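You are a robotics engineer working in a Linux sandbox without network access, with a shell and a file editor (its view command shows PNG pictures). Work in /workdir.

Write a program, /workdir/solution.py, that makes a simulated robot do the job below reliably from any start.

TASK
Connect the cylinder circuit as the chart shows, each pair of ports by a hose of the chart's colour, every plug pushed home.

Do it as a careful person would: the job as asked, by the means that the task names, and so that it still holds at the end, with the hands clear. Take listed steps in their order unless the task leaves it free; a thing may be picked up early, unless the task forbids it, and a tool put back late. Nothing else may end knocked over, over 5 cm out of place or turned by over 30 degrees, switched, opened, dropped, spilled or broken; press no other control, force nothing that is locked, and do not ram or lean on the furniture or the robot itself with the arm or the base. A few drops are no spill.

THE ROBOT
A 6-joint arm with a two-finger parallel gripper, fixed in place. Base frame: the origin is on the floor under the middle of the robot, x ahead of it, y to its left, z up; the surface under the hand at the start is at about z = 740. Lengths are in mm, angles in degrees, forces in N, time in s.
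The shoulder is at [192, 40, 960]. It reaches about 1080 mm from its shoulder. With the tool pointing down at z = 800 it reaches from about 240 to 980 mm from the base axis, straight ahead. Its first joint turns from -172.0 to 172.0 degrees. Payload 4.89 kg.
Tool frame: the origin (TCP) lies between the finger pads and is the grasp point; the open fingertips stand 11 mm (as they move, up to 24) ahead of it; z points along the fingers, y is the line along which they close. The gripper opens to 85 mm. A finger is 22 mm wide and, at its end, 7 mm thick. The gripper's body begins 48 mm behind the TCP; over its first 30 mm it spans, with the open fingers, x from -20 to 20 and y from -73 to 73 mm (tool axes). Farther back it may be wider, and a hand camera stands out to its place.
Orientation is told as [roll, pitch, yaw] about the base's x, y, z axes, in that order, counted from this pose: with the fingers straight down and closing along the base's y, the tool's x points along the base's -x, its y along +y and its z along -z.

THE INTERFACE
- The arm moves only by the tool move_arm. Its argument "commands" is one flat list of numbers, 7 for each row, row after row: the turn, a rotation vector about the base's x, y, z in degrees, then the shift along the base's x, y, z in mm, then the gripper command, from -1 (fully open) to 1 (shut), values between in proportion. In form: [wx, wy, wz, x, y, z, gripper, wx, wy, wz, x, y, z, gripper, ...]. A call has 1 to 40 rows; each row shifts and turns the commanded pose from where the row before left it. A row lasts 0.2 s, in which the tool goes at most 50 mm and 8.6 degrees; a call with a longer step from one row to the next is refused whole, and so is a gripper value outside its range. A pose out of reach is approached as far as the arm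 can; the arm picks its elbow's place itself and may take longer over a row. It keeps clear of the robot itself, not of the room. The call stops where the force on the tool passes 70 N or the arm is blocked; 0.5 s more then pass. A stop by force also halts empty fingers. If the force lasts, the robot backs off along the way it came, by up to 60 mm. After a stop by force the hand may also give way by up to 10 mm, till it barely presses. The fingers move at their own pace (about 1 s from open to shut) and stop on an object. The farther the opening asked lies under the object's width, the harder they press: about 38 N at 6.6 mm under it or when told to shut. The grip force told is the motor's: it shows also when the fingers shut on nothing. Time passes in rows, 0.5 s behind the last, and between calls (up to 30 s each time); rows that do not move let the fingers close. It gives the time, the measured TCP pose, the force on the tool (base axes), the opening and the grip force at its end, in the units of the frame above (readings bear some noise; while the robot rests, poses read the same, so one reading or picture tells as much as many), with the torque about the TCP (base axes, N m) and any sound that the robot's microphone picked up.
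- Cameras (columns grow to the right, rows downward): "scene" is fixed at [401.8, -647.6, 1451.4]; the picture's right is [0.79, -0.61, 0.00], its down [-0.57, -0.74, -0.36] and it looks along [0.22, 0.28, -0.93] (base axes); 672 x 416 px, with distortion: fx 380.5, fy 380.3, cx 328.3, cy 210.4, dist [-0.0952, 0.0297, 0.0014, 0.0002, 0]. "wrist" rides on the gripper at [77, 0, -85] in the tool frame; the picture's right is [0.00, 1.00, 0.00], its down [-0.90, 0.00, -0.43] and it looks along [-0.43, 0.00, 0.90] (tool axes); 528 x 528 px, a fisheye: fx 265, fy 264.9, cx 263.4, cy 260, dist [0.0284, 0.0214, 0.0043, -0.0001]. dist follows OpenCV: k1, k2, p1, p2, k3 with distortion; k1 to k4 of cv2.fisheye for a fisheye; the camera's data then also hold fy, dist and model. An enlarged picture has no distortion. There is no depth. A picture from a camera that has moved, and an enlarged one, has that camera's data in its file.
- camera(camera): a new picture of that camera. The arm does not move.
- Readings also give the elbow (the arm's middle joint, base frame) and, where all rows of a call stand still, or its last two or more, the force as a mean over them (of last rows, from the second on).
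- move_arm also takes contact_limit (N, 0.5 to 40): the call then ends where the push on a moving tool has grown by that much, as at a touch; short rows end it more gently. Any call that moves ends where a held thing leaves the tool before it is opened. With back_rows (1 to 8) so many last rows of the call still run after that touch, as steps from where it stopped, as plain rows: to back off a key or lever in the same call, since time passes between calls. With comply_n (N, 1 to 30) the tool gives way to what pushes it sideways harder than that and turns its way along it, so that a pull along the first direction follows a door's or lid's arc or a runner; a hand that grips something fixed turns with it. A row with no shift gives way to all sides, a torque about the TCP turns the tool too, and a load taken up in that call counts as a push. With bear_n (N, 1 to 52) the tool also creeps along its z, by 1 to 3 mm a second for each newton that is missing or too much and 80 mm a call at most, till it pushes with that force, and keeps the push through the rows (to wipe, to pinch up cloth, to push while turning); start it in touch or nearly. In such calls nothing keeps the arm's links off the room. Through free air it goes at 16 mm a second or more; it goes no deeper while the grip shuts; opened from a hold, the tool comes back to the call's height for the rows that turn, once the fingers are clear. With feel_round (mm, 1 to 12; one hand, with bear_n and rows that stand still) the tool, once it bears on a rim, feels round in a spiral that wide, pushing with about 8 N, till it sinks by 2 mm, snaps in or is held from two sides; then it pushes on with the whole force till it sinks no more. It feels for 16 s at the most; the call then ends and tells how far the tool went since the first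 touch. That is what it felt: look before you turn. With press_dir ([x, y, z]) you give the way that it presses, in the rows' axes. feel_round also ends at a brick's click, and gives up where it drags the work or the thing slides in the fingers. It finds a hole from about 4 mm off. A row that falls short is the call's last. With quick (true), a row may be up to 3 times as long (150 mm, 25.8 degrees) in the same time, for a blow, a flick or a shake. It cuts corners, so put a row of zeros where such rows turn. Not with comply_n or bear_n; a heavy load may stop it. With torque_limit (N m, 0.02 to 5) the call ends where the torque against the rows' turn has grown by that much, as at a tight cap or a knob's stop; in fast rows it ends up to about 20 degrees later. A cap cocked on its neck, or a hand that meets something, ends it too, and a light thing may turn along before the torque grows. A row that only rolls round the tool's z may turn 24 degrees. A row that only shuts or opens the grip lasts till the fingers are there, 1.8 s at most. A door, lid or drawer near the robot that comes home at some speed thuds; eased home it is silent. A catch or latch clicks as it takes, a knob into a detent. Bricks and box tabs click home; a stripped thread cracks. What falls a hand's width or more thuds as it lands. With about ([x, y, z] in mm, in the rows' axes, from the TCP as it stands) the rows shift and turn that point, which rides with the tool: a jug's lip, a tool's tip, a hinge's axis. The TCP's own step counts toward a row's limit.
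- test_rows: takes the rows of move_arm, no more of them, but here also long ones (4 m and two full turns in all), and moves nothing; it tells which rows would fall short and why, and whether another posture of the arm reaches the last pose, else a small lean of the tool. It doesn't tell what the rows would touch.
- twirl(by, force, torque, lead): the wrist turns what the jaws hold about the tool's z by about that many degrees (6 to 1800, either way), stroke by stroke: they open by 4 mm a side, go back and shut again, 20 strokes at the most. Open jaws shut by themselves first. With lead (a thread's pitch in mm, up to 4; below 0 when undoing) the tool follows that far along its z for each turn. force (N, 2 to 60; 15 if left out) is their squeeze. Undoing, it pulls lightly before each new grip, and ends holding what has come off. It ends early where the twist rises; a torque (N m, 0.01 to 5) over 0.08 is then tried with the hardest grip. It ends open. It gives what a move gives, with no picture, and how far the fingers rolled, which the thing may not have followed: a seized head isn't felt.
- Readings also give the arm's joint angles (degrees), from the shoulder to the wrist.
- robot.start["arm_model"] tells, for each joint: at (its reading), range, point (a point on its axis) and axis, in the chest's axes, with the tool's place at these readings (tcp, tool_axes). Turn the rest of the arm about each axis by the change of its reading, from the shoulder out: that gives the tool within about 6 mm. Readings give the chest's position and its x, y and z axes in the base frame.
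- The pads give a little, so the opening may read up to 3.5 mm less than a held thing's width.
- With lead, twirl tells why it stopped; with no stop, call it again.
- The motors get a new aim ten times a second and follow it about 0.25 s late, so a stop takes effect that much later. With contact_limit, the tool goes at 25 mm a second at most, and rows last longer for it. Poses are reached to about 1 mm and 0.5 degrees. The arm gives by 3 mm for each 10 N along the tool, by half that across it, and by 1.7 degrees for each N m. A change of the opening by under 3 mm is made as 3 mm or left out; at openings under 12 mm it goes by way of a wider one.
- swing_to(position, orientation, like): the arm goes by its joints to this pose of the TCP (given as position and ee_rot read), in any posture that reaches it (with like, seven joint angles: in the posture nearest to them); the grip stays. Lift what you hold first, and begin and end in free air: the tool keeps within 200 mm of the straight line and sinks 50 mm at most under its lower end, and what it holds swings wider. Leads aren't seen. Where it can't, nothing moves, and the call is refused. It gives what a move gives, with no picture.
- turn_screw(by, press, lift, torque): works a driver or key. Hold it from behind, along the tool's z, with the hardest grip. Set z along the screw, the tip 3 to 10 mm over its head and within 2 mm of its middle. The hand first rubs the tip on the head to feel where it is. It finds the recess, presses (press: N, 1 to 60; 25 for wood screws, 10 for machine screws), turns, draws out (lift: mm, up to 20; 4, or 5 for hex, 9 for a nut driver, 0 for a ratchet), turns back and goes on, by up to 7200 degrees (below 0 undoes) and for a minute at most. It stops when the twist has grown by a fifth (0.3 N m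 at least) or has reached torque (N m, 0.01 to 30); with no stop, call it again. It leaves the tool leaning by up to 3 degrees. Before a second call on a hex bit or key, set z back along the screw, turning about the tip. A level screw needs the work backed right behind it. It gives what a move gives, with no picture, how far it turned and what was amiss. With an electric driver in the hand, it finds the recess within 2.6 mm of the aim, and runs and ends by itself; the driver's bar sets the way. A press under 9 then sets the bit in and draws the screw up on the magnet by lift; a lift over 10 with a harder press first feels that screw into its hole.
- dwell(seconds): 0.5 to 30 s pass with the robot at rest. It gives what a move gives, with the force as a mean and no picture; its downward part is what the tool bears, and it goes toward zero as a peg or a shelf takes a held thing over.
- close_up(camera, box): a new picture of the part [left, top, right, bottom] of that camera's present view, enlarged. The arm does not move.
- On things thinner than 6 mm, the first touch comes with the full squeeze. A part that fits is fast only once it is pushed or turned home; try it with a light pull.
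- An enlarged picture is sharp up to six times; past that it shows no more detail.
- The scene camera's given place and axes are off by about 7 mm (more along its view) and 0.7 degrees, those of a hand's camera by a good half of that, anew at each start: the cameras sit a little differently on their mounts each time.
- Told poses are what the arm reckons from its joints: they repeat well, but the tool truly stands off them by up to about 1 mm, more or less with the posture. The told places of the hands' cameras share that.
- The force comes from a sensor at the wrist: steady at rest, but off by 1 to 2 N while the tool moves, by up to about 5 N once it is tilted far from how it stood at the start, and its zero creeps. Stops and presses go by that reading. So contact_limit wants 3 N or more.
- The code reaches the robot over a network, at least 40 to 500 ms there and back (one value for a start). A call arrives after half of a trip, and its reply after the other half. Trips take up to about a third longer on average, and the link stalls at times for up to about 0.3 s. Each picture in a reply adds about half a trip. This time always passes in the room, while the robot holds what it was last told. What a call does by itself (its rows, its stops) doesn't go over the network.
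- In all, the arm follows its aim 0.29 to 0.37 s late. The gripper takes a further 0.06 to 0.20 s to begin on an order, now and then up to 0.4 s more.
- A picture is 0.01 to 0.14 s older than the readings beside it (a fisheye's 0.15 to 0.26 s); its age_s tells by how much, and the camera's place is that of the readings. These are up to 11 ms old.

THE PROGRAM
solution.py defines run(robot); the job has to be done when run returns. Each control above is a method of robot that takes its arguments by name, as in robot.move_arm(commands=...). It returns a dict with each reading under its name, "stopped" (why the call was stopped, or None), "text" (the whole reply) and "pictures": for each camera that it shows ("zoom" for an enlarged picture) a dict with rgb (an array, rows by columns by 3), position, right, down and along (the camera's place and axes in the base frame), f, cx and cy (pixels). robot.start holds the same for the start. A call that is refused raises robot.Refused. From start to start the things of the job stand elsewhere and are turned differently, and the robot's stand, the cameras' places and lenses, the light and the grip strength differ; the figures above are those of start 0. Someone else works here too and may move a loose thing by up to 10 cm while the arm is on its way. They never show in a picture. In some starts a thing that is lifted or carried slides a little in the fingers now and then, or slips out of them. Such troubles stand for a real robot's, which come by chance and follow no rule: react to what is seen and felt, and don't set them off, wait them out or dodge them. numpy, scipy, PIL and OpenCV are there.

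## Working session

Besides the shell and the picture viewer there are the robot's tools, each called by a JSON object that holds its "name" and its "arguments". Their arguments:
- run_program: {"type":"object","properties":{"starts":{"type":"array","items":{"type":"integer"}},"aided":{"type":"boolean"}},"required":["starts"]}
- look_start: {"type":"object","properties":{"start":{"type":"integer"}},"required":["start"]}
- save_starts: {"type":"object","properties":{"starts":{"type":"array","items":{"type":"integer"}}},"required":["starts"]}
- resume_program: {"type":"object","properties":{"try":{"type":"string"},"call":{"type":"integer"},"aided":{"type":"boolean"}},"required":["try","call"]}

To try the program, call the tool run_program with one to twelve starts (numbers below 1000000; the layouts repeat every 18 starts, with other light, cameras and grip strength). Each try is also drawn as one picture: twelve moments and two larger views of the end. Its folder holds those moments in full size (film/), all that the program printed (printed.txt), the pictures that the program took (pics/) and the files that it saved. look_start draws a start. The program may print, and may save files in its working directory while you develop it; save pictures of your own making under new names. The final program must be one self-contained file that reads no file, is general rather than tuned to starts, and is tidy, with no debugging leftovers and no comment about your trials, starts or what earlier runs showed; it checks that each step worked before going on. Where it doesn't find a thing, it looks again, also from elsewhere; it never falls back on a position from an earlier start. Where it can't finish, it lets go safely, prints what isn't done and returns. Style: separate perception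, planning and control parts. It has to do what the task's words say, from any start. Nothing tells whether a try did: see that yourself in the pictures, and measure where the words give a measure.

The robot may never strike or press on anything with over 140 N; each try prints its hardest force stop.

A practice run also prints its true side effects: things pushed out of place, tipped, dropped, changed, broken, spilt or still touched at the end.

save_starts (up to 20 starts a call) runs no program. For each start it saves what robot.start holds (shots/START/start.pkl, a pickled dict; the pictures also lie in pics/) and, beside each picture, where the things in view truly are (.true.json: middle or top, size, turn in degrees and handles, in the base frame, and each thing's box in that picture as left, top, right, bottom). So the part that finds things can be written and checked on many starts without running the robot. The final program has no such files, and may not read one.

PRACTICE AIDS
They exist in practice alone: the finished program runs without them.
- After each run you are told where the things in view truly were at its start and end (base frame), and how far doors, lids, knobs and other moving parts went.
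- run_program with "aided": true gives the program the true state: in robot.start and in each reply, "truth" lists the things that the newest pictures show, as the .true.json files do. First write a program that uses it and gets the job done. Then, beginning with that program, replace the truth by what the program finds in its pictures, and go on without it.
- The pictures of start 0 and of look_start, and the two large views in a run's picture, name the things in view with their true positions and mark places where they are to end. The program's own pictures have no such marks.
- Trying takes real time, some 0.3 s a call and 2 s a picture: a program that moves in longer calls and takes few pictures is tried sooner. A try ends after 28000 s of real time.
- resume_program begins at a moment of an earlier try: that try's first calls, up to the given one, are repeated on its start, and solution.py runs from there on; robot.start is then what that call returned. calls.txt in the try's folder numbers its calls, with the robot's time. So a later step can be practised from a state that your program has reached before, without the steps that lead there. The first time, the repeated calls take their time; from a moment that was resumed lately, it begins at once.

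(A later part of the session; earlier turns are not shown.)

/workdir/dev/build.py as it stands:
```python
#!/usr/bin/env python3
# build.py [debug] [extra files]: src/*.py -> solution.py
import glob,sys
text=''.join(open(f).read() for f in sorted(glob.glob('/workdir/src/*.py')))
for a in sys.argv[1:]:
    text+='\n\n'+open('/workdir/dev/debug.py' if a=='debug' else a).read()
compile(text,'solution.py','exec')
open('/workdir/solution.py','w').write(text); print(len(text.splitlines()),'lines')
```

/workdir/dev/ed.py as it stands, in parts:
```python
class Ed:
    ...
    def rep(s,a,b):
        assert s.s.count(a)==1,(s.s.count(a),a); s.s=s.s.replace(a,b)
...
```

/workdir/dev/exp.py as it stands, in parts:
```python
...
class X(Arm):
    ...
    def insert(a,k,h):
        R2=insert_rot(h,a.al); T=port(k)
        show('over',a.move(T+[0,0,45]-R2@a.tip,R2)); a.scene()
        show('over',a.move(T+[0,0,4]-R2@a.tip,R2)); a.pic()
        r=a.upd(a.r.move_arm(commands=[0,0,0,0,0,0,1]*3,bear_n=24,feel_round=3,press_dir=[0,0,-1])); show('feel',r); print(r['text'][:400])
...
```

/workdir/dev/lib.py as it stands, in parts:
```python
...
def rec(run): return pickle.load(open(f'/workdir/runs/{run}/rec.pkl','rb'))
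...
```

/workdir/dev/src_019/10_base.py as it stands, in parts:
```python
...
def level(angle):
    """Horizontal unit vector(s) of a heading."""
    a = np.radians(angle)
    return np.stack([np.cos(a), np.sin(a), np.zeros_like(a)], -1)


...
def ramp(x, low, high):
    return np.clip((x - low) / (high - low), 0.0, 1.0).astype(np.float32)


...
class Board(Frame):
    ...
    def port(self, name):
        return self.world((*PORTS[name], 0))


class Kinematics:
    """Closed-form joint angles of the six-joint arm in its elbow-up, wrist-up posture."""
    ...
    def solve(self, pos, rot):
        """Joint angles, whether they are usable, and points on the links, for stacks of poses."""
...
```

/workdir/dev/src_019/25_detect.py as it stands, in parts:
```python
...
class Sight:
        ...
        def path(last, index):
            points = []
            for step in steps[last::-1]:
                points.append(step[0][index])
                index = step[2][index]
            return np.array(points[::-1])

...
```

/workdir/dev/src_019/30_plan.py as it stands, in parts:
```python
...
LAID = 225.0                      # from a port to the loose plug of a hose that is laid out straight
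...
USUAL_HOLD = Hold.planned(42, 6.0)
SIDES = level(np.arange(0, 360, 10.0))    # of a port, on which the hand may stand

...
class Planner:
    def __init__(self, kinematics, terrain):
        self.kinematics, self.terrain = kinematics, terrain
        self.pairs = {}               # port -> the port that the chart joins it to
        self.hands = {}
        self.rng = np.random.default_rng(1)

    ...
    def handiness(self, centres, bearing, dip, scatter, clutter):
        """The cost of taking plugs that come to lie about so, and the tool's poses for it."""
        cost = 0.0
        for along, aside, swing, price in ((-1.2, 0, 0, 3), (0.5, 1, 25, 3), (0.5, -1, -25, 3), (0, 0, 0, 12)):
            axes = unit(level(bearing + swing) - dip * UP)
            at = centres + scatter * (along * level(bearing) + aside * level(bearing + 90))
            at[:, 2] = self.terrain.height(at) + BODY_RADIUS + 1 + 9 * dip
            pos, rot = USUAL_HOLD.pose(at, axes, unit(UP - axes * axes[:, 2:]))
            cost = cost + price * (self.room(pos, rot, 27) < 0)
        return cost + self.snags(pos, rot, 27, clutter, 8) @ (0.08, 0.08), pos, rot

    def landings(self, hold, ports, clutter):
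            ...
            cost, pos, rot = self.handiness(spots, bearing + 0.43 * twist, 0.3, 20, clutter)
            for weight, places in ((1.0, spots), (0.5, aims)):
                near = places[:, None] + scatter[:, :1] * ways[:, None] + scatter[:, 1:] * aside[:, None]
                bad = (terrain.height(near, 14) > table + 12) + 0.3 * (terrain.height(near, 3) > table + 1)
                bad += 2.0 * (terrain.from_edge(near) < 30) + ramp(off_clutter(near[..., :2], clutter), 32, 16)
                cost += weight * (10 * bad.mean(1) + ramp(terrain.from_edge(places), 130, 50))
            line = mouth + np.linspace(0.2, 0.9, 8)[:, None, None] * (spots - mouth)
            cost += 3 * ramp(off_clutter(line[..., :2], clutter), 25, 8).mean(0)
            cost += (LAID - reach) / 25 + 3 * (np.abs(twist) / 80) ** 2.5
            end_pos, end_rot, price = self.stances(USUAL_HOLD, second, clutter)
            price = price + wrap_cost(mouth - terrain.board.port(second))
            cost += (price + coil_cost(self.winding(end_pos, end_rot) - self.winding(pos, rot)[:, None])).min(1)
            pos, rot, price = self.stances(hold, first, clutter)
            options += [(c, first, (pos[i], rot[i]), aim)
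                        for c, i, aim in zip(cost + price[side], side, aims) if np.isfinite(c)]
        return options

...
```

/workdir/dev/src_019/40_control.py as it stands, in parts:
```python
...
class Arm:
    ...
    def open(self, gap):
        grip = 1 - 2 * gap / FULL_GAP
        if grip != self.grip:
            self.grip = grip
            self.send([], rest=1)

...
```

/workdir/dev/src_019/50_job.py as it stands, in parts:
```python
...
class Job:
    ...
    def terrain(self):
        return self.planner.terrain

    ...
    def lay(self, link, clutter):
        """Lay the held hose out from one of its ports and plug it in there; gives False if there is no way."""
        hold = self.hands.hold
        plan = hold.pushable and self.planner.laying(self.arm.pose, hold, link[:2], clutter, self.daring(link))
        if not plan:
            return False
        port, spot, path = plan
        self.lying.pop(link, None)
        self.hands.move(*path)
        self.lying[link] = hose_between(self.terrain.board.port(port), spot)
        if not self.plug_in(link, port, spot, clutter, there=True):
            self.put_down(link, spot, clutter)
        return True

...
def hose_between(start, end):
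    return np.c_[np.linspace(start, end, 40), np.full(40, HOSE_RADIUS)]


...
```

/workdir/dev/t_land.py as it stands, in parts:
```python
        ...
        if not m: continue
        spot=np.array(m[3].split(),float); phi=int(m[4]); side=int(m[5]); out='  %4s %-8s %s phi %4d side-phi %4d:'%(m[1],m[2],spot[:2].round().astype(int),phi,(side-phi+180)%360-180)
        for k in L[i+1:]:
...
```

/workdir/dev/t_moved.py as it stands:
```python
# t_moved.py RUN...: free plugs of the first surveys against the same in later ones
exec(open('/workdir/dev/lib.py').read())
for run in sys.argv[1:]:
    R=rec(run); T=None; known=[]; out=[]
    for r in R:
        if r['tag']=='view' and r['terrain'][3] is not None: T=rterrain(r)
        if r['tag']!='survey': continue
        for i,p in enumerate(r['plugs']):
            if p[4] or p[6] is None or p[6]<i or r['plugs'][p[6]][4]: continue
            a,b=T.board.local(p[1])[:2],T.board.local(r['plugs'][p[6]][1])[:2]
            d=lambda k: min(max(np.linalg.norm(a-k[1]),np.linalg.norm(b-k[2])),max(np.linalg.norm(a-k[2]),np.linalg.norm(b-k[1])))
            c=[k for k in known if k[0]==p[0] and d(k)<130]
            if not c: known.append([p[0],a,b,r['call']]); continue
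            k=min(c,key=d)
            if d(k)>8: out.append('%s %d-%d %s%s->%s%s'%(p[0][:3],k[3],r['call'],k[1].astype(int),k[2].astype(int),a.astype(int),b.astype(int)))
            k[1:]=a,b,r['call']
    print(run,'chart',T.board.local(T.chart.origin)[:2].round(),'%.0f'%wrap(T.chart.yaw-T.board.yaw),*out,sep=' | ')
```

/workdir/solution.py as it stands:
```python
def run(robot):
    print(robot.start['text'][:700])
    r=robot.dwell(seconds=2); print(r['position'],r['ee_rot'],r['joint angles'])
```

```bash
cd /workdir && cat > /tmp/t.py <<'EOF'
exec(open('/workdir/dev/lib.py').read())
Q=[]
for run in sorted(os.listdir('/workdir/runs')):
    if run[:3] not in('019','013','012'): continue
    s=int(run.split('start')[1]); K=Kinematics(pickle.load(open(f'/workdir/shots/{s%18}/start.pkl','rb')))
    for r in rec(run):
        if r['tag']=='view':
            p,R_,g=r['view']['hand']; Q.append(np.r_[K.solve(p,R_)[0],p,r['radius'] or 0])
Q=np.array(Q); pickle.dump(Q,open('/tmp/Q.pkl','wb')); print(len(Q),Q.min(0).round(),Q.max(0).round())
for name,m in (('q1<-104',Q[:,0]<-104),('q3>131',Q[:,2]>131),('q4>120&q5<60',(Q[:,3]>118)&(Q[:,4]<62))):
    X=np.unique((Q[m]/5).round()*5,axis=0); print(name,m.sum()); print(X[:: max(1,len(X)//9)].astype(int))
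EOF
python3 /tmp/t.py
```

```text
6501 [-112.  -34.   13.   32.   28. -172.   73. -862.  794.    0.] [  16.   82.  151.  228.  151.  172.  963.  173. 1282.  240.]
q1<-104 48
[[-110   -5  115  110   70    5  125 -470 1000  170]
 [-110    0  115  110   70   10  135 -485 1005  170]
 [-110   10  105  110   70    5   80 -560 1005  170]
 [-110   10  125  145   55  -20  175 -535  925   50]
 [-105  -25  130  105   70   10  190 -340 1005  170]
 [-105  -10  120  110   70   10  155 -440 1005  170]
 [-105  -10  145  145   55  -20  240 -380  925   50]
 [-105   -5  120  115   70   10  180 -455 1005  170]
 [-105    5  105  110   70   10  150 -530 1025  170]
 [-105   15  110  105   55  -60  180 -505  920   50]
 [-105   20  115  125   50  -25  205 -565  915   50]]
q3>131 377
[[-110   10  135  165   55   10  170 -525  920   50]
 [ -85   -5  150  180   80   35  270 -385  930   50]
 [ -75   20  135  180   60  -45  450 -390  865   30]
 [ -70   30  140  215   75  -15  430 -420  865   20]
 [ -60   20  135  200   80  -15  490 -350  865   20]
 [ -55   30  140  220   85   -5  490 -355  865   30]
 [ -45   20  130  180  115   40  450 -345  865   30]
 [ -40   20  145  205  100   15  465 -250  865   30]
 [ -30   15  150  200  110   25  470 -175  865   30]
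 [ -10   25  130  170  140   75  510 -135  865   30]]
q4>120&q5<60 478
[[-110   10  120  120   50  -30  175 -515  910   50]
 [ -90   10  125  160   60    5  340 -505  935   50]
 [ -85   45   85  120   40   70  430 -615  800   30]
 [ -80   45   95  135   40   85  485 -580  800   35]
 [ -70   25  110  135   50  -95  505 -440  865   30]
 [ -65   35  110  170   50  -55  610 -450  865   30]
 [ -60   40  100  170   50  -50  655 -450  865   30]
 [ -45   25  130  180   60  -45  630 -175  865   20]
 [ -35   35  100  140   55   90  710 -155  805   35]
 [ -30   60   75  165   45  130  925 -140  800   30]]
```

```bash
cd /workdir && export OMP_NUM_THREADS=1; R="019_start46 019_start36 019_start49 019_start50 019_start48"; python3 dev/t_opt.py A $R | cut -c1-170; cat > /tmp/e5.py <<'EOF'
import sys; sys.path.insert(0,'/workdir/dev')
from ed import Ed
with Ed('src/30_plan.py') as e:
    e.rep('''        for along, aside, swing, price in ((-1.2, 0, 0, 3), (0.5, 1, 25, 3), (0.5, -1, -25, 3), (0, 0, 0, 12)):
''','''        for along, aside, swing, price in STRAYS:
''')
    e.rep('''SIDES = level(''','''# How a plug may come to lie off its aim (along, aside, turned), and the cost if it cannot be taken there.
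STRAYS = ((-1.2, 0, 0, 3), (0.5, 1, 25, 3), (0.5, -1, -25, 3), (0, 1.8, -25, 3), (0, -1.8, 25, 3), (0, 0, 0, 12))
SIDES = level(''')
    e.rep('''        self.hands = {}
''','''        self.aims = {}                # port -> where a hose was laid to from there before
        self.hands = {}
''')
    e.rep('''            cost += (LAID - reach) / 25''','''            cost += sum(5 * ramp(np.linalg.norm(aims - aim, axis=1), 90, 40) for aim in self.aims.get(first, ()))
            cost += (LAID - reach) / 25''')
with Ed('src/50_job.py') as e:
    e.rep('''        self.lying[link] = hose_between(self.terrain.board.port(port), spot)
''','''        self.planner.aims.setdefault(port, []).append(spot)
        self.lying[link] = hose_between(self.terrain.board.port(port), spot)
''')
EOF
python3 /tmp/e5.py; echo; python3 dev/t_opt.py A $R | cut -c1-170; python3 dev/t_opt.py B $R | cut -c1-170;  python3 dev/t_land.py $(ls runs | grep -E '^019') | grep -v '^01' | sed -E 's/^ +[0-9]+ //' | sort -k1,2 | awk '{$1=$1};1' | sed 's/side-phi/s-p/; s/along/a/; s/left/l/' | awk '/^B|^A|valve (4|1 |12)/'
```

```text
019_start46 valve 4 155 -84 | valve 4/0:2.0(p165 s-14 r224) A/20:2.5(p-154 s5 r225) A/40:2.5(p-164 s-24 r224) A/0:2.6(p-144 s35 r224) valve 4/40:2.8(p165 s-54 r224) A/60:
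019_start36 valve 4 134 -45 | valve 4/0:1.6(p134 s-45 r225) A/20:2.5(p-155 s4 r225) A/40:2.5(p-175 s-35 r225) A/0:2.6(p-135 s44 r225) valve 4/20:2.8(p144 s-15 r224) A/60:
019_start49 valve 4 135 -44 | valve 4/0:1.7(p125 s-54 r224) A/20:2.5(p-154 s5 r225) valve 4/20:2.6(p155 s-44 r224) A/40:2.7(p-144 s-4 r224) valve 4/40:2.8(p165 s-54 r224)
019_start50 A 175 -24 | valve 4/0:2.0(p165 s-14 r224) A/20:2.6(p-154 s5 r225) A/40:2.6(p-174 s-34 r225) valve 4/40:2.8(p165 s-54 r224) A/0:3.1(p-174 s5 r224) A/60:3.3(p-1
019_start48 valve 4 164 -55 | valve 4/0:2.4(p164 s-15 r224) valve 4/40:3.1(p164 s-55 r224) valve 4/20:4.2(p144 s-15 r224) valve 4/60:4.9(p154 s-85 r224) A/20:5.5(p-145 s1

019_start46 valve 4 155 -84 | valve 4/0:2.1(p175 s-4 r224) A/20:2.5(p-154 s5 r225) A/40:2.5(p-164 s-24 r224) A/0:2.6(p-144 s35 r224) A/60:3.2(p-154 s-34 r225) valve 4/20:
019_start36 valve 4 134 -45 | valve 4/0:2.0(p164 s-15 r224) A/20:2.5(p-155 s4 r225) A/40:2.5(p-175 s-35 r225) A/0:2.6(p-135 s44 r225) A/60:3.0(p174 s-65 r225) A/80:4.2(p-
019_start49 valve 4 135 -44 | valve 4/0:1.7(p135 s-44 r225) valve 4/20:3.3(p145 s-14 r224) A/20:5.5(p-154 s5 r225) valve 4/40:5.5(p115 s-24 r224) A/40:5.7(p-144 s-4 r224)
019_start50 A 175 -24 | valve 4/0:2.0(p165 s-14 r224) A/20:2.6(p-154 s5 r225) A/40:2.6(p-174 s-34 r225) A/0:3.1(p-174 s5 r224) valve 4/20:4.9(p175 s-24 r225) A/60:6.1(p-1
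019_start48 valve 4 164 -55 | valve 4/0:2.4(p164 s-15 r224) valve 4/20:5.8(p174 s14 r224) A/20:8.5(p-145 s14 r225) A/0:8.9(p-165 s14 r225) valve 4/40:9.1(p164 s-55 r224) 
019_start46 B 15 -164 | B/20:2.6(p-24 s175 r225) B/0:2.7(p-24 s155 r225) B/40:2.7(p-14 s-154 r225) B/60:6.2(p-4 s-124 r224) valve 2/60:11.9(p15 s-104 r225) B/80:13.2(p5 s
019_start36 B -5 -165 | B/20:2.6(p-5 s-165 r225) B/40:3.2(p-15 s-155 r224) B/0:4.6(p-15 s164 r224) B/60:5.4(p4 s124 r225) valve 2/0:13.6(p104 s-75 r190) B/80:13.7(p-5 s-1
019_start49 B -24 -164 | B/20:9.4(p-14 s-174 r225) B/40:11.8(p-24 s-164 r189) B/0:12.1(p-4 s175 r224) valve 2/60:16.5(p15 s-104 r225) valve 2/80:19.5(p15 s-84 r224) B/60:
019_start50 B -4 175 | B/0:3.0(p-4 s175 r224) B/20:3.5(p-4 s-164 r224) B/60:6.2(p-4 s-124 r224) B/40:10.0(p-14 s-154 r225) valve 2/60:12.3(p15 s-104 r224) B/80:13.3(p-4 s
019_start48 B -5 -165 | B/20:6.5(p-5 s-165 r224) B/0:6.9(p14 s-165 r225) B/40:12.2(p-15 s-155 r225) valve 2/60:14.3(p24 s-95 r225) valve 2/80:18.3(p14 s-85 r224) valve 2/
A [-297 146] phi 175 s-p -179: a 9 l -83 w -41 dh -39 e -5
A [-325 72] phi -164 s-p 179: a -119 l 18 w -37 dh -18 e -17
A [-332 149] phi 175 s-p 161: a -31 l 2 w -42 dh 25 e -2
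A [-332 150] phi 174 s-p 161: a -16 l -18 w -42 dh -22 e 3
B [241 51] phi -24 s-p -140: a -2 l 35 w -41 dh -17 e -3
B [285 72] phi -14 s-p 179: a 2 l 38 w -42 dh 20 e 1
B [285 188] phi 14 s-p -139: a -1 l 21 w -42 dh 21 e 1
B [285 188] phi 15 s-p -179: a 0 l 20 w -42 dh 21 e 4
B [285 189] phi 15 s-p -139: a -89 l -30 w -40 dh -58 e -8
B [286 73] phi -14 s-p 179: a 2 l 42 w -42 dh 22 e 0
B [286 73] phi -14 s-p 179: a -34 l 9 w -41 dh 24 e -4
B [292 110] phi -5 s-p -160: a 7 l 50 w -42 dh 20 e 3
B [292 110] phi -5 s-p -160: a -21 l -37 w -41 dh -34 e -6
B [292 110] phi -5 s-p -160: a -33 l -1 w -42 dh -27 e -4
B [292 111] phi -4 s-p 179: a -33 l -4 w -41 dh -24 e -4
B [292 150] phi 5 s-p 160: a -8 l -23 w -42 dh -16 e 2
valve 1 [-19 224] phi 94 s-p 161: a 0 l 18 w -27 dh 23 e -62
valve 1 [-19 224] phi 94 s-p -179: a -4 l 44 w -41 dh 32 e -7
valve 1 [-204 95] phi 155 s-p 161: a -7 l 31 w -37 dh 37 e -19
valve 1 [-217 58] phi 165 s-p -179: a -8 l 6 w -38 dh 32 e -15
valve 1 [203 96] phi 25 s-p -159: a -2 l -15 w -39 dh -31 e -19
valve 1 [204 95] phi 24 s-p -159: a 7 l 13 w -38 dh 14 e -23
valve 1 [204 95] phi 25 s-p -159: a 5 l 10 w -38 dh 13 e -22
valve 1 [204 96] phi 25 s-p -159: a -23 l 14 w -28 dh -22 e -3
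valve 12 [252 145] phi 34 s-p -139: a 14 l 33 w -40 dh 17 e 4
valve 12 [252 145] phi 35 s-p -139: a 0 l 13 w -40 dh 18 e 1
valve 12 [252 145] phi 35 s-p -139: a -27 l -14 w -39 dh -41 e -3
valve 12 [252 146] phi 35 s-p -139: a -36 l -20 w -38 dh -35 e -7
valve 12 [252 146] phi 35 s-p -139: a -45 l -2 w -38 dh -10 e -6
valve 12 [286 74] phi 14 s-p -159: a -22 l -7 w -38 dh -22 e 2
valve 4 [-184 210] phi 134 s-p -179: a -22 l 0 w -42 dh 21 e 0
valve 4 [-185 209] phi 135 s-p -179: a -26 l -15 w -42 dh -34 e -2
valve 4 [-186 208] phi 135 s-p -179: a 2 l 15 w -42 dh 20 e -6
valve 4 [-210 180] phi 144 s-p -159: a -14 l 7 w -40 dh -22 e -9
valve 4 [-230 144] phi 155 s-p 161: a -3 l -26 w -41 dh -32 e -13
valve 4 [-230 144] phi 155 s-p 161: a -8 l -20 w -40 dh -20 e -22
valve 4 [-230 144] phi 155 s-p 161: a -9 l -26 w -40 dh -36 e -14
valve 4 [-230 144] phi 155 s-p 161: a 37 l -36 w -42 dh -22 e 0
valve 4 [-230 145] phi 155 s-p 121: a -3 l -46 w -41 dh 20 e 0
valve 4 [-230 145] phi 155 s-p -179: a -15 l -35 w -42 dh 28 e 1
valve 4 [-230 145] phi 155 s-p -179: not found
valve 4 [-243 108] phi 164 s-p 141: a 1 l -37 w -41 dh -27 e -4
```

```bash
cd /workdir && python3 - <<'EOF'
import re,glob,numpy as np
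for f in sorted(glob.glob('runs/01[239]_*/log.txt')):
    prev=''; out=[]
    for l in open(f):
        m=re.search(r'^ *(\d+).*hold lean ([\d.]+) dtip \[(.*)\] s([\d.]+)',l)
        if m:
            d=np.array(m[3].split(),float)
            if prev=='hold' and (np.abs(d).max()>1.8 or abs(float(m[2])-lean)>5 or float(m[4])<.3): out.append('%s: %s dlean %.0f s%s'%(m[1],d,float(m[2])-lean,m[4]))
            lean=float(m[2]); prev='hold'
        elif 'take lean' in l: prev='take'
    if out: print(f[5:16],*out,sep=' | ')
EOF
grep -c thud runs/019_*/log.txt | grep -v ':0'; python3 dev/t_moved.py $(ls runs | grep ^019) | cut -c1-200
```

```text
012_start17 | 631: [-0.2  2.4  0. ] dlean 4 s0.62
012_start2/ | 294: [-2.  -0.1  0.4] dlean -1 s0.54
012_start3/ | 117: [-0.4  3.1 -0. ] dlean 3 s0.58
012_start9/ | 117: [ 0.   2.4 -0. ] dlean 6 s0.59 | 253: [ 0.1  2.1 -1.1] dlean 4 s0.62 | 388: [-0.1  2.2 -0.1] dlean 4 s0.59
013_start19 | 246: [ 1.   7.4 -0.4] dlean 17 s0.65 | 447: [-0.1  1.9 -0.2] dlean 3 s0.62
013_start28 | 229: [-5.3 -3.8  0.9] dlean -6 s0.43 | 826: [-4.5  0.3  0.3] dlean 1 s0.59
013_start31 | 556: [0.1 2.9 0.4] dlean 4 s0.64
013_start32 | 426: [-0.3  4.6  0.4] dlean 8 s0.63
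013_start33 | 267: [0.1 2.  0.1] dlean 4 s0.63
013_start35 | 428: [-0.3  0.3 -3.2] dlean 1 s0.59
019_start39 | 185: [-0.3  2.2 -0.6] dlean 3 s0.54 | 252: [ 0.   2.9 -1.8] dlean 5 s0.53 | 269: [-6.2 -3.3  1.8] dlean 0 s0.50 | 360: [-4.8  3.3 -1. ] dlean 3 s0.49
019_start47 | 120: [-0.2  2.   0.2] dlean 3 s0.60
019_start50 | 210: [-0.3  2.3 -0.3] dlean 4 s0.60
019_start36 | chart | [  9. 251.] | -10 | bla 36-58 [-263  175][-246  215]->[-261  197][-254  121] | yel 329-378 [285 -36][275   0]->[258   0][285 115]
019_start37 | chart | [ 92. 205.] | 1
019_start39 | chart | [-46. 259.] | 11 | yel 234-296 [-264  -37][-266    6]->[-235   -5][-253   25]
019_start42 | chart | [-73. 208.] | -2 | yel 136-157 [240   0][241 -19]->[246 -30][238 -14] | yel 157-188 [246 -30][238 -14]->[240 -12][253 -23]
019_start43 | chart | [  8. 252.] | -4 | blu 315-339 [ 255 -118][236 -78]->[231 -60][241 -79] | blu 339-371 [231 -60][241 -79]->[240 -66][259 -79]
019_start46 | chart | [-55. 208.] | 2
019_start47 | chart | [ 63. 242.] | 6
019_start48 | chart | [-44. 227.] | -0
019_start49 | chart | [-12. 238.] | -19 | bla 36-58 [-312  166][-314  122]->[-221  159][-210  134] | bla 81-103 [-247  142][-377  180]->[-246  145][-339  180] | yel 172-382 [297  25][294  -6]->[295  -
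019_start50 | chart | [106. 200.] | 10 | bla 36-58 [-306  165][-321  124]->[-259  120][-295  167]
019_start51 | chart | [-24. 217.] | 1 | blu 237-269 [-300   39][-308   82]->[-312   76][-251  -56]
019_start53 | chart | [  1. 236.] | -10 | yel 307-355 [270   6][261 -17]->[258   0][294 112]
```

```bash
cd /workdir && ls && ls src && wc -l src/* && python3 dev/lint.py; python3 dev/build.py; wc solution.py; nproc
```

```text
dev
pics
runs
shots
solution.py
src
start0
10_base.py
15_world.py
20_view.py
25_detect.py
27_hand.py
30_plan.py
40_control.py
45_eyes.py
50_job.py
   170 src/10_base.py
   153 src/15_world.py
   195 src/20_view.py
   269 src/25_detect.py
    82 src/27_hand.py
   520 src/30_plan.py
   253 src/40_control.py
   142 src/45_eyes.py
   319 src/50_job.py
  2103 total
2103 lines
  2103  13187 108014 solution.py
2
```

```bash
cd /workdir && diff -r dev/src_019 src; cat dev/build.py; cat dev/debug.py; cat dev/dry.py
```

```text
diff -r dev/src_019/30_plan.py src/30_plan.py
86a87,88
> # How a plug may come to lie off its aim (along, aside, turned), and the cost if it cannot be taken there.
> STRAYS = ((-1.2, 0, 0, 3), (0.5, 1, 25, 3), (0.5, -1, -25, 3), (0, 1.8, -25, 3), (0, -1.8, 25, 3), (0, 0, 0, 12))
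141a144
>         self.aims = {}                # port -> where a hose was laid to from there before
344c347
<         for along, aside, swing, price in ((-1.2, 0, 0, 3), (0.5, 1, 25, 3), (0.5, -1, -25, 3), (0, 0, 0, 12)):
---
>         for along, aside, swing, price in STRAYS:
376a380
>             cost += sum(5 * ramp(np.linalg.norm(aims - aim, axis=1), 90, 40) for aim in self.aims.get(first, ()))
diff -r dev/src_019/50_job.py src/50_job.py
239a240
>         self.planner.aims.setdefault(port, []).append(spot)
#!/usr/bin/env python3
# build.py [debug] [extra files]: src/*.py -> solution.py
import glob,sys
text=''.join(open(f).read() for f in sorted(glob.glob('/workdir/src/*.py')))
for a in sys.argv[1:]:
    text+='\n\n'+open('/workdir/dev/debug.py' if a=='debug' else a).read()
compile(text,'solution.py','exec')
open('/workdir/solution.py','w').write(text); print(len(text.splitlines()),'lines')
# ---- development logger ----
import pickle, time, traceback, functools
np.set_printoptions(precision=1, suppress=True, linewidth=200)
class D: link=None; ff=0; calls=0; pics=0; t=0; job=None; truth=None; rec=[]; cpu=time.process_time()
def log(*a):
    with open('log.txt','a') as f: print('%4d %4.0f'%(D.calls,D.t),*a,file=f)
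def loc(p):
    return D.job.terrain.board.local(p).round(1)
def pl(p):
    b=D.job.terrain.board
    return '%s%s h%d e%d s%.2f%s'%(p.colour[:3],loc(p.centre),wrap(heading(p.axis)-b.yaw),np.degrees(np.arcsin(p.axis[2])),p.score,'' if not p.partner else ' L%.2f%s'%(p.sureness,'>'+p.partner.port if p.partner.port else ''))
def tr(c):
    t=[x for x in (D.truth or []) if 'plug' in x['name'] and np.linalg.norm(np.array(x['centre'])-c)<12]
    if not t: return ''
    x=min(t,key=lambda x:np.linalg.norm(np.array(x['centre'])-c))
    return 'TRUE-est %s yaw %s tilt %s'%((np.array(x['centre'])-c)@D.job.terrain.board.axes,x.get('yaw'),x.get('tilt'))
class Spy:
    def __init__(s,r): s.r=r; s.start=r.start; s.Refused=r.Refused
    def __getattr__(s,n):
        def f(**k):
            D.calls+=1; r=getattr(s.r,n)(**k); D.t=r.get('t',D.t)
            D.ff=r.get('finger_force',D.ff)
            if r.get('truth'): D.truth=r['truth']
            if r.get('heard'): log('   HEARD',r['heard'])
            if r.get('stopped') and not ('changed by as much' in r['stopped'] and getattr(D,'trace',0)): log('   STOP',n,k.get('contact_limit'),r['stopped'][:90],r.get('wrist_force'))
            if getattr(D,'trace',0) and 'position' in r:
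                h=D.job.hands.hold
                log('     ',(r['position']+tool_rotation(r['ee_rot'])@h.tip-D.ref)@D.ax,np.array(r['wrist_force'])@D.ax,r['finger_gap'],'stop' if r['stopped'] else '')
            return r
        return f
def hook(cls,name,after=None,before=None):
    f=getattr(cls,name)
    @functools.wraps(f)
    def g(self,*a,**k):
        if before: before(self,*a,**k)
        r=f(self,*a,**k)
        if after: after(self,r,*a,**k)
        return r
    setattr(cls,name,g)
def keep(tag,**k):
    D.rec.append(dict(tag=tag,call=D.calls,**k))
def vd(v):
    p=dict(v.picture); p['rgb']=cv2.imencode('.png',np.asarray(p['rgb'],np.uint8))[1]
    return dict(pic=p,target=v.target,hand=v.hand)
def _snap(e,v,target,radius=None):
    T=e.terrain
    keep('view',view=vd(v),radius=radius,mount=e.mount,balance=e.balance,terrain=(T.board.origin,T.board.yaw,T.front_edge,None if T.chart is None else (T.chart.origin,T.chart.yaw),dict(T.seated)),
         hold=None if e.hands.hold is None else dict(e.hands.hold.__dict__),truth=D.truth)
hook(Eyes,'snap',_snap)
hook(Eyes,'find_board',lambda e,r:log('board',e.terrain.board,e.mount.round(2),e.terrain.front_edge))
hook(Eyes,'find_chart',lambda e,r:log('chart',len(r),loc(e.terrain.chart.origin)))
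def _sur(e,r,target,*a,**k):
    log('survey',loc(target),'|'.join(pl(p) for p in r if not p.port and (D.link is None or p.colour==D.link[2]))); keep('survey',plugs=[(p.colour,p.centre,p.axis,p.score,p.port,p.hose,None if p.partner is None else r.index(p.partner)) for p in r])
hook(Eyes,'survey',_sur)
hook(Eyes,'refit',lambda e,r,p,v:log('  fit',len(v),pl(p),tr(p.at(2.5))))
hook(Job,'advance',before=lambda j,l:(D.link!=l and log('=====',l),setattr(D,'link',l)))
Setback.__init__=lambda s,m:log('SETBACK',m)
def _take(h,g):
    log('  BY HOSE'*g.hold.by_hose,'  take lean %d back %d gap %d cost %.1f'%(g.hold.lean,g.hold.backwards,g.gap,g.cost),'rpy',tool_angles(g.rot),'q',h.planner.kinematics.solve(g.pos,g.rot)[0])
hook(Hands,'take',lambda h,r,g:log('  held',h.arm.gap,D.ff,h.hold.centre-g.hold.centre),_take)
def _push(h,m,o):
    s=unit(h.arm.rot@h.hold.side*(1,1,0)); b=D.job.terrain.board; n=min(PORTS,key=lambda n:np.linalg.norm(b.port(n)-m)); y=np.cross(s,UP)
    log('  push',n,'h',int(wrap(heading(s)-b.yaw)),'from',((h.arm.point(h.hold.tip)-m)@b.axes)[:2].round(),'ring-model',np.array([(m-b.port(n))@s,(m-b.port(n))@y]),tr(h.arm.point(h.hold.centre+2.5*h.hold.axis))); D.trace=1; D.ref=m; D.ax=np.array([s,y,UP]).T
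_fh=fit_held
def fit_held(v,c,l):
    t,l2,s=_fh(v,c,l); H=Hold(c,l); d=t-H.tip; log('  hold lean %.1f'%l2,'dtip',np.array([d@H.axis,d@H.side,d[1]]),'s%.2f'%s); return t,l2,s
hook(Hands,'put_down',lambda h,r,*a:log('  PUT DOWN at',loc(h.arm.point(h.hold.centre))))
hook(Eyes,'overview',lambda e,r:log('review: unseen',[p for p in PORTS if p not in r[0] and p not in e.terrain.seated],'LOST',[p for p in r[0] if p in e.terrain.seated]))
def _rv(j,r):
    log('loops','|'.join('%s-%s n%d top%d'%(l[0][-2:],l[1][-2:],len(x),loc(x[:,:3])[:,2].max()) for l,x in j.lying.items() if j.done(l))); keep('lying',lying=dict(j.lying))
hook(Job,'review',_rv)
def _lay(p,r,start,hold,*a):
    if r and D.job.hands.hold is not None:
        b=p.terrain.board; log('  LAY',r[0],'spot',loc(r[1]),'phi %d side %d'%(wrap(heading(r[1]-b.port(r[0]))-b.yaw),wrap(heading(r[2][1][-1]@hold.side)-b.yaw)),'rows',len(r[2][0]),'top %d'%(r[2][0][:,2].max()-b.table))
hook(Planner,'laying',_lay)
hook(Job,'reseat',before=lambda j,l,p:log('RESEAT',p))
_fhh=fit_height
def fit_height(p,v):
    r=_fhh(p,v)
    if r[0]>1 or r[1]<.35 or v[0].scale(p.centre)>2.5: log('  HEIGHT',p.port,len(v),'%.2f s%.2f'%r,'close' if v[0].scale(p.centre)>2.5 else '',tr(p.at(2.5)))
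    return r
hook(Planner,'way_out',lambda p,r,pos,rot,*a:r@rot[:,2]>-RETREAT+.1 and log('  STEEP OUT',r))
hook(Job,'lay_anew',before=lambda *a:log('LAY ANEW'))
hook(Hands,'dip',before=lambda h:log('SHED dip',h.arm.force))
hook(Hands,'sidestep',before=lambda h:log('SHED side',h.arm.force))
hook(Hands,'push_home',lambda *a:setattr(D,'trace',0),_push)
hook(Hands,'let_go',before=lambda h,c:setattr(D,'trace',0))
def run(robot):
    D.job=job=Job(Spy(robot))
    try: job.run()
    except BaseException:
        log(traceback.format_exc()); print(traceback.format_exc()[-600:])
    finally:
        log('END cpu %.0f'%(time.process_time()-D.cpu),'missing',job.missing()); pickle.dump(D.rec,open('rec.pkl','wb'))
# dry.py start [seed]: the job on a kinematic stand-in, to test the planner and the logic
exec(open('/workdir/dev/lib.py').read())
import json,copy,traceback
S=int(sys.argv[1]); rng=np.random.default_rng(int(sys.argv[2]) if len(sys.argv)>2 else 0)
st=pickle.load(open(f'/workdir/shots/{S}/start.pkl','rb')); B=spot_board(View(st['pictures']['scene'])) or spot_board(View(st['pictures']['wrist']))
B.yaw=-135.; LINKS=[('P1','green 1','blue'),('P2','valve 1','blue'),('P3','red 1','blue'),('green 2','valve 14','yellow'),('red 2','valve 12','yellow'),('valve 4','A','black'),('valve 2','B','black')]
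th=json.load(open(f'/workdir/shots/{S}/pics/000_scene.true.json'))['things']; W=[]
def pair(col,a,b,ax):
    p,q=Plug(col,a,ax),Plug(col,b,ax); p.partner,q.partner=q,p; p.sureness=q.sureness=.9; W.extend([p,q]); shape(p)
def shape(p,side=None):
    q=p.partner; a,b=p.at(-21),q.at(-21); t=np.linspace(0,1,60)[:,None]
    if p.port and q.port:
        n=unit(np.cross(UP,b-a)); n=n*(-np.sign(n@(p.side+q.side)+rng.normal()*.3)); h=(a+b)/2+np.cos(np.pi*t)*(a-b)/2+np.sin(np.pi*t)**.7*n*115+UP*25*np.abs(np.sin(2*np.pi*t))
    else:
        for k in np.arange(20,260,5.):
            c,d=a-k*p.axis*(.5 if p.port else 1),b-k*q.axis*(.5 if q.port else 1); h=(1-t)**3*a+3*t*(1-t)**2*c+3*t*t*(1-t)*d+t**3*b
            if np.linalg.norm(np.diff(h,axis=0),axis=1).sum()>280: break
        if not(p.port or q.port): h[3:-3,2]=742
    p.hose,q.hose=h,h[::-1]
for i in range(0,15,3):
    if i+2>=len(th) or 'plug' in th[i]['name'] or 'plug' not in th[i+2]['name'] or 'plug' not in th[i+1]['name']: print('odd truth'); continue
    h,a,b=(np.array(x['centre']) for x in th[i:i+3]); ax=unit(((a+b)/2-h)*(1,1,0)); pair(th[i]['name'].split()[0],a-2.5*ax,b-2.5*ax,ax)
for col,a,b,hd in (('yellow',(222.5,38.7),(240.4,-1.5),-155),('black',(294.7,184),(279.5,142.8),158)):
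    if sum(p.colour==col for p in W)<4: pair(col,B.world((*a,-41.2)),B.world((*b,-41.2)),level(hd+B.yaw))
class Ref(Exception): pass
class Fake:
    Refused=Ref; start=st
    def __init__(s): s.pos=np.array(st['position'],float); s.rot=tool_rotation(st['ee_rot']); s.gap=85; s.held=None; s.t=0; s.calls=0; s.low=0
    def rep(s,h=None): s.calls+=1; return dict(position=s.pos.copy(),ee_rot=tool_angles(s.rot),wrist_torque=[0,0,0],wrist_force=[0,0,0],finger_gap=s.gap,stopped=None,heard=h)
    def swing_to(s,position,orientation,like): out('swing'); s.pos=np.array(position); s.rot=tool_rotation(orientation); return s.rep()
    def move_arm(s,commands,**k):
        heard=None
        for r in np.reshape(commands,(-1,7)):
            s.rot=Rotation.from_rotvec(r[:3],degrees=True).as_matrix()@s.rot; s.pos=s.pos+r[3:6]; s.t+=max(.2,np.linalg.norm(r[3:6])/25 if k else 0)
            if r[6]>.9 and s.held is None:
                s.held=min(W,key=lambda p:np.linalg.norm(p.centre-s.pos-s.rot@(0,0,15))); s.loc=((s.held.centre-s.pos)@s.rot*(1,0,1),unit(s.held.axis@s.rot*(1,0,1))); s.gap=14; s.was=s.held.port; s.held.port=None
            if r[6]<.9:
                if s.held:
                    p=s.held; s.held=None
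                    if not p.port: p.centre[2]=J.terrain.height(p.centre)+7; p.axis=unit(level(heading(p.axis)+rng.normal()*8))
                    shape(p)
                s.gap=(1-r[6])*42.5
            if s.held:
                p=s.held; p.centre=s.pos+s.rot@s.loc[0]; p.axis=s.rot@s.loc[1]
                near=[n for n in PORTS if np.linalg.norm(B.port(n)+13*UP-p.centre)<2.6]
                if not near: s.was=None
                if near and not p.port and not s.was: p.port=near[0]; heard='snap'; p.side=s.rot@J.hands.hold.side
            if J.terrain and J.terrain.chart:
                rm=J.planner.room(s.pos[None],s.rot[None],s.gap)[0]
                if rm<-5 and s.calls!=s.low: s.low=s.calls; out('ROOM %.0f'%rm,'/'.join(f.name for f in traceback.extract_stack()[-7:-3] if f.name not in('send','straight','shift','follow')))
        s.t+=.7; return s.rep(heard)
F=Fake(); J=Job(F); O=[]
def out(*a): O.append(' '.join(str(x) for x in a))
def L(p): return tuple(int(x) for x in B.local(p)[:2])
Eyes.snap=lambda *a:None; Eyes.check_hold=lambda e:None; Eyes.refit=lambda *a:None; Eyes.find_mouth=lambda e,p:B.port(p); Eyes.seat_height=lambda *a:0
def fb(e): e.planner.terrain=Terrain(B,(-195,0),Chart(B.world((85 if S in (5,8,14) else 0,rng.uniform(205,250),-48.2)),B.yaw))
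Eyes.find_board=fb; Eyes.find_chart=lambda e:LINKS
def seen(t,r):
    c=copy.deepcopy(W); k=[p for p in c if p.port or np.linalg.norm((p.centre-t)[:2])<r]
    for p in k:
        if p.partner not in k: p.partner=None
    return k
def sv(e,t,r,turned=0):
    n=len(e.views(t,r,e.slants(24,np.array([90,210,330])+turned),200+r))
    if n<3: out('views',n)
    return seen(t,r+30)
Eyes.survey=sv; Eyes.overview=lambda e:(set(),e.views(B.world((0,10,0)),185,e.slants(22,(90,210,330)),390))
Sight.survey=lambda s:seen(B.origin,400)
_ins=Eyes.inspect
def ins(e,p):
    v=_ins(e,p)
    if len(v)<2: out('insviews',len(v))
    return v
Eyes.inspect=ins
_pi=Job.plug_in
def pi(j,link,port,tether,clutter,there=False,wary=False):
    h=j.hands.hold
    if there:
        m=B.port(port); phi=heading(tether-m); tw=wrap(phi+180-heading(j.arm.rot@h.side)); q=F.held.partner
        D=min(np.linalg.norm((tether-m)[:2]),225-.6*abs(tw))-15+rng.normal()*14; q.centre=m+D*level(phi)+(-.2*tw+rng.normal()*16)*level(phi+90); q.centre[2]=j.terrain.height(q.centre,5)+10
        q.axis=unit(level(phi+.43*tw+rng.normal()*15)-rng.uniform(0,.6)*UP); out('|',port,'phi%d tw%d'%(wrap(phi-B.yaw),tw),L(q.centre))
    r=_pi(j,link,port,tether,clutter,there,wary); out('' if there else port,'h%d'%wrap(heading(j.arm.rot@h.side)-B.yaw),'' if r else 'FAIL%s'%(F.held.centre-j.arm.point(h.centre))); return r
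Job.plug_in=pi
Setback.__init__=lambda s,m:out('!!',m)
_pd=Job.put_down; Job.put_down=lambda j,*a:(_pd(j,*a),out('PUT',L(j.arm.pos)))
_la=Job.lay_anew; Job.lay_anew=lambda j,*a:(out('ANEW'),_la(j,*a))
t=time.process_time(); J.run(); print(S,L(J.planner.kinematics.base),'steps',sum(J.steps.values()),'t%d cpu%d'%(F.t,time.process_time()-t),' '.join(O))
```

```bash
cd /workdir && (for S in 0 2 4 6 8 10 12 14 16; do OMP_NUM_THREADS=1 python3 dev/dry.py $S; done > dev/dryA.txt 2>&1 &) ; for S in 1 3 5 7 9 11 13 15 17; do OMP_NUM_THREADS=1 python3 dev/dry.py $S; done > dev/dryB.txt 2>&1; sleep 20; cut -c1-60 dev/dryA.txt dev/dryB.txt; grep -o -h -E '!![^|]{0,60}|ANEW|PUT|ROOM -?[0-9]+ [a-z_/]*|FAIL|Error.*' dev/dryA.txt dev/dryB.txt | sort | uniq -c
```

```text
0 (127, -567) steps 17 t1219 cpu32 PUT (-340, 159) !! the fi
2 (6, -569) steps 14 t1071 cpu25 | valve 4 phi175 tw0 (-234,
4 (166, -609) steps 14 t1081 cpu25 | A phi175 tw0 (-316, 137
6 (94, -575) steps 14 t1087 cpu28 | A phi-175 tw19 (-302, 10
8 (11, -625) steps 14 t1087 cpu25 | valve 4 phi145 tw-19 (-1
10 (48, -612) steps 14 t1092 cpu26 | valve 4 phi145 tw-20 (-
12 (160, -726) steps 14 t1096 cpu26 ROOM -inf pick/travel sw
14 (218, -504) steps 15 t1140 cpu27 PUT (-379, 100) | A phi1
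16 (168, -669) steps 17 t1241 cpu31 PUT (-320, 99) PUT (-279
1 (25, -660) steps 14 t1096 cpu27 | valve 4 phi145 tw-19 (-1
3 (71, -575) steps 14 t1084 cpu26 | valve 4 phi145 tw-20 (-1
5 (118, -550) steps 14 t1094 cpu25 | A phi175 tw39 (-291, 14
7 (126, -554) steps 14 t1082 cpu28 | A phi165 tw0 (-311, 173
9 (104, -510) steps 14 t1081 cpu25 | A phi165 tw0 (-311, 173
11 (55, -680) steps 14 t1099 cpu26 | valve 4 phi145 tw-19 (-
13 (26, -706) steps 15 t1178 cpu29 PUT (-377, 64) | valve 4 
15 (158, -609) steps 14 t1079 cpu25 | valve 4 phi165 tw0 (-2
17 (163, -554) steps 14 t1092 cpu26 | A phi165 tw0 (-311, 17
      1 !! the fingers did not shut on the plug alone PUT (-380, 179) 
      6 PUT
```

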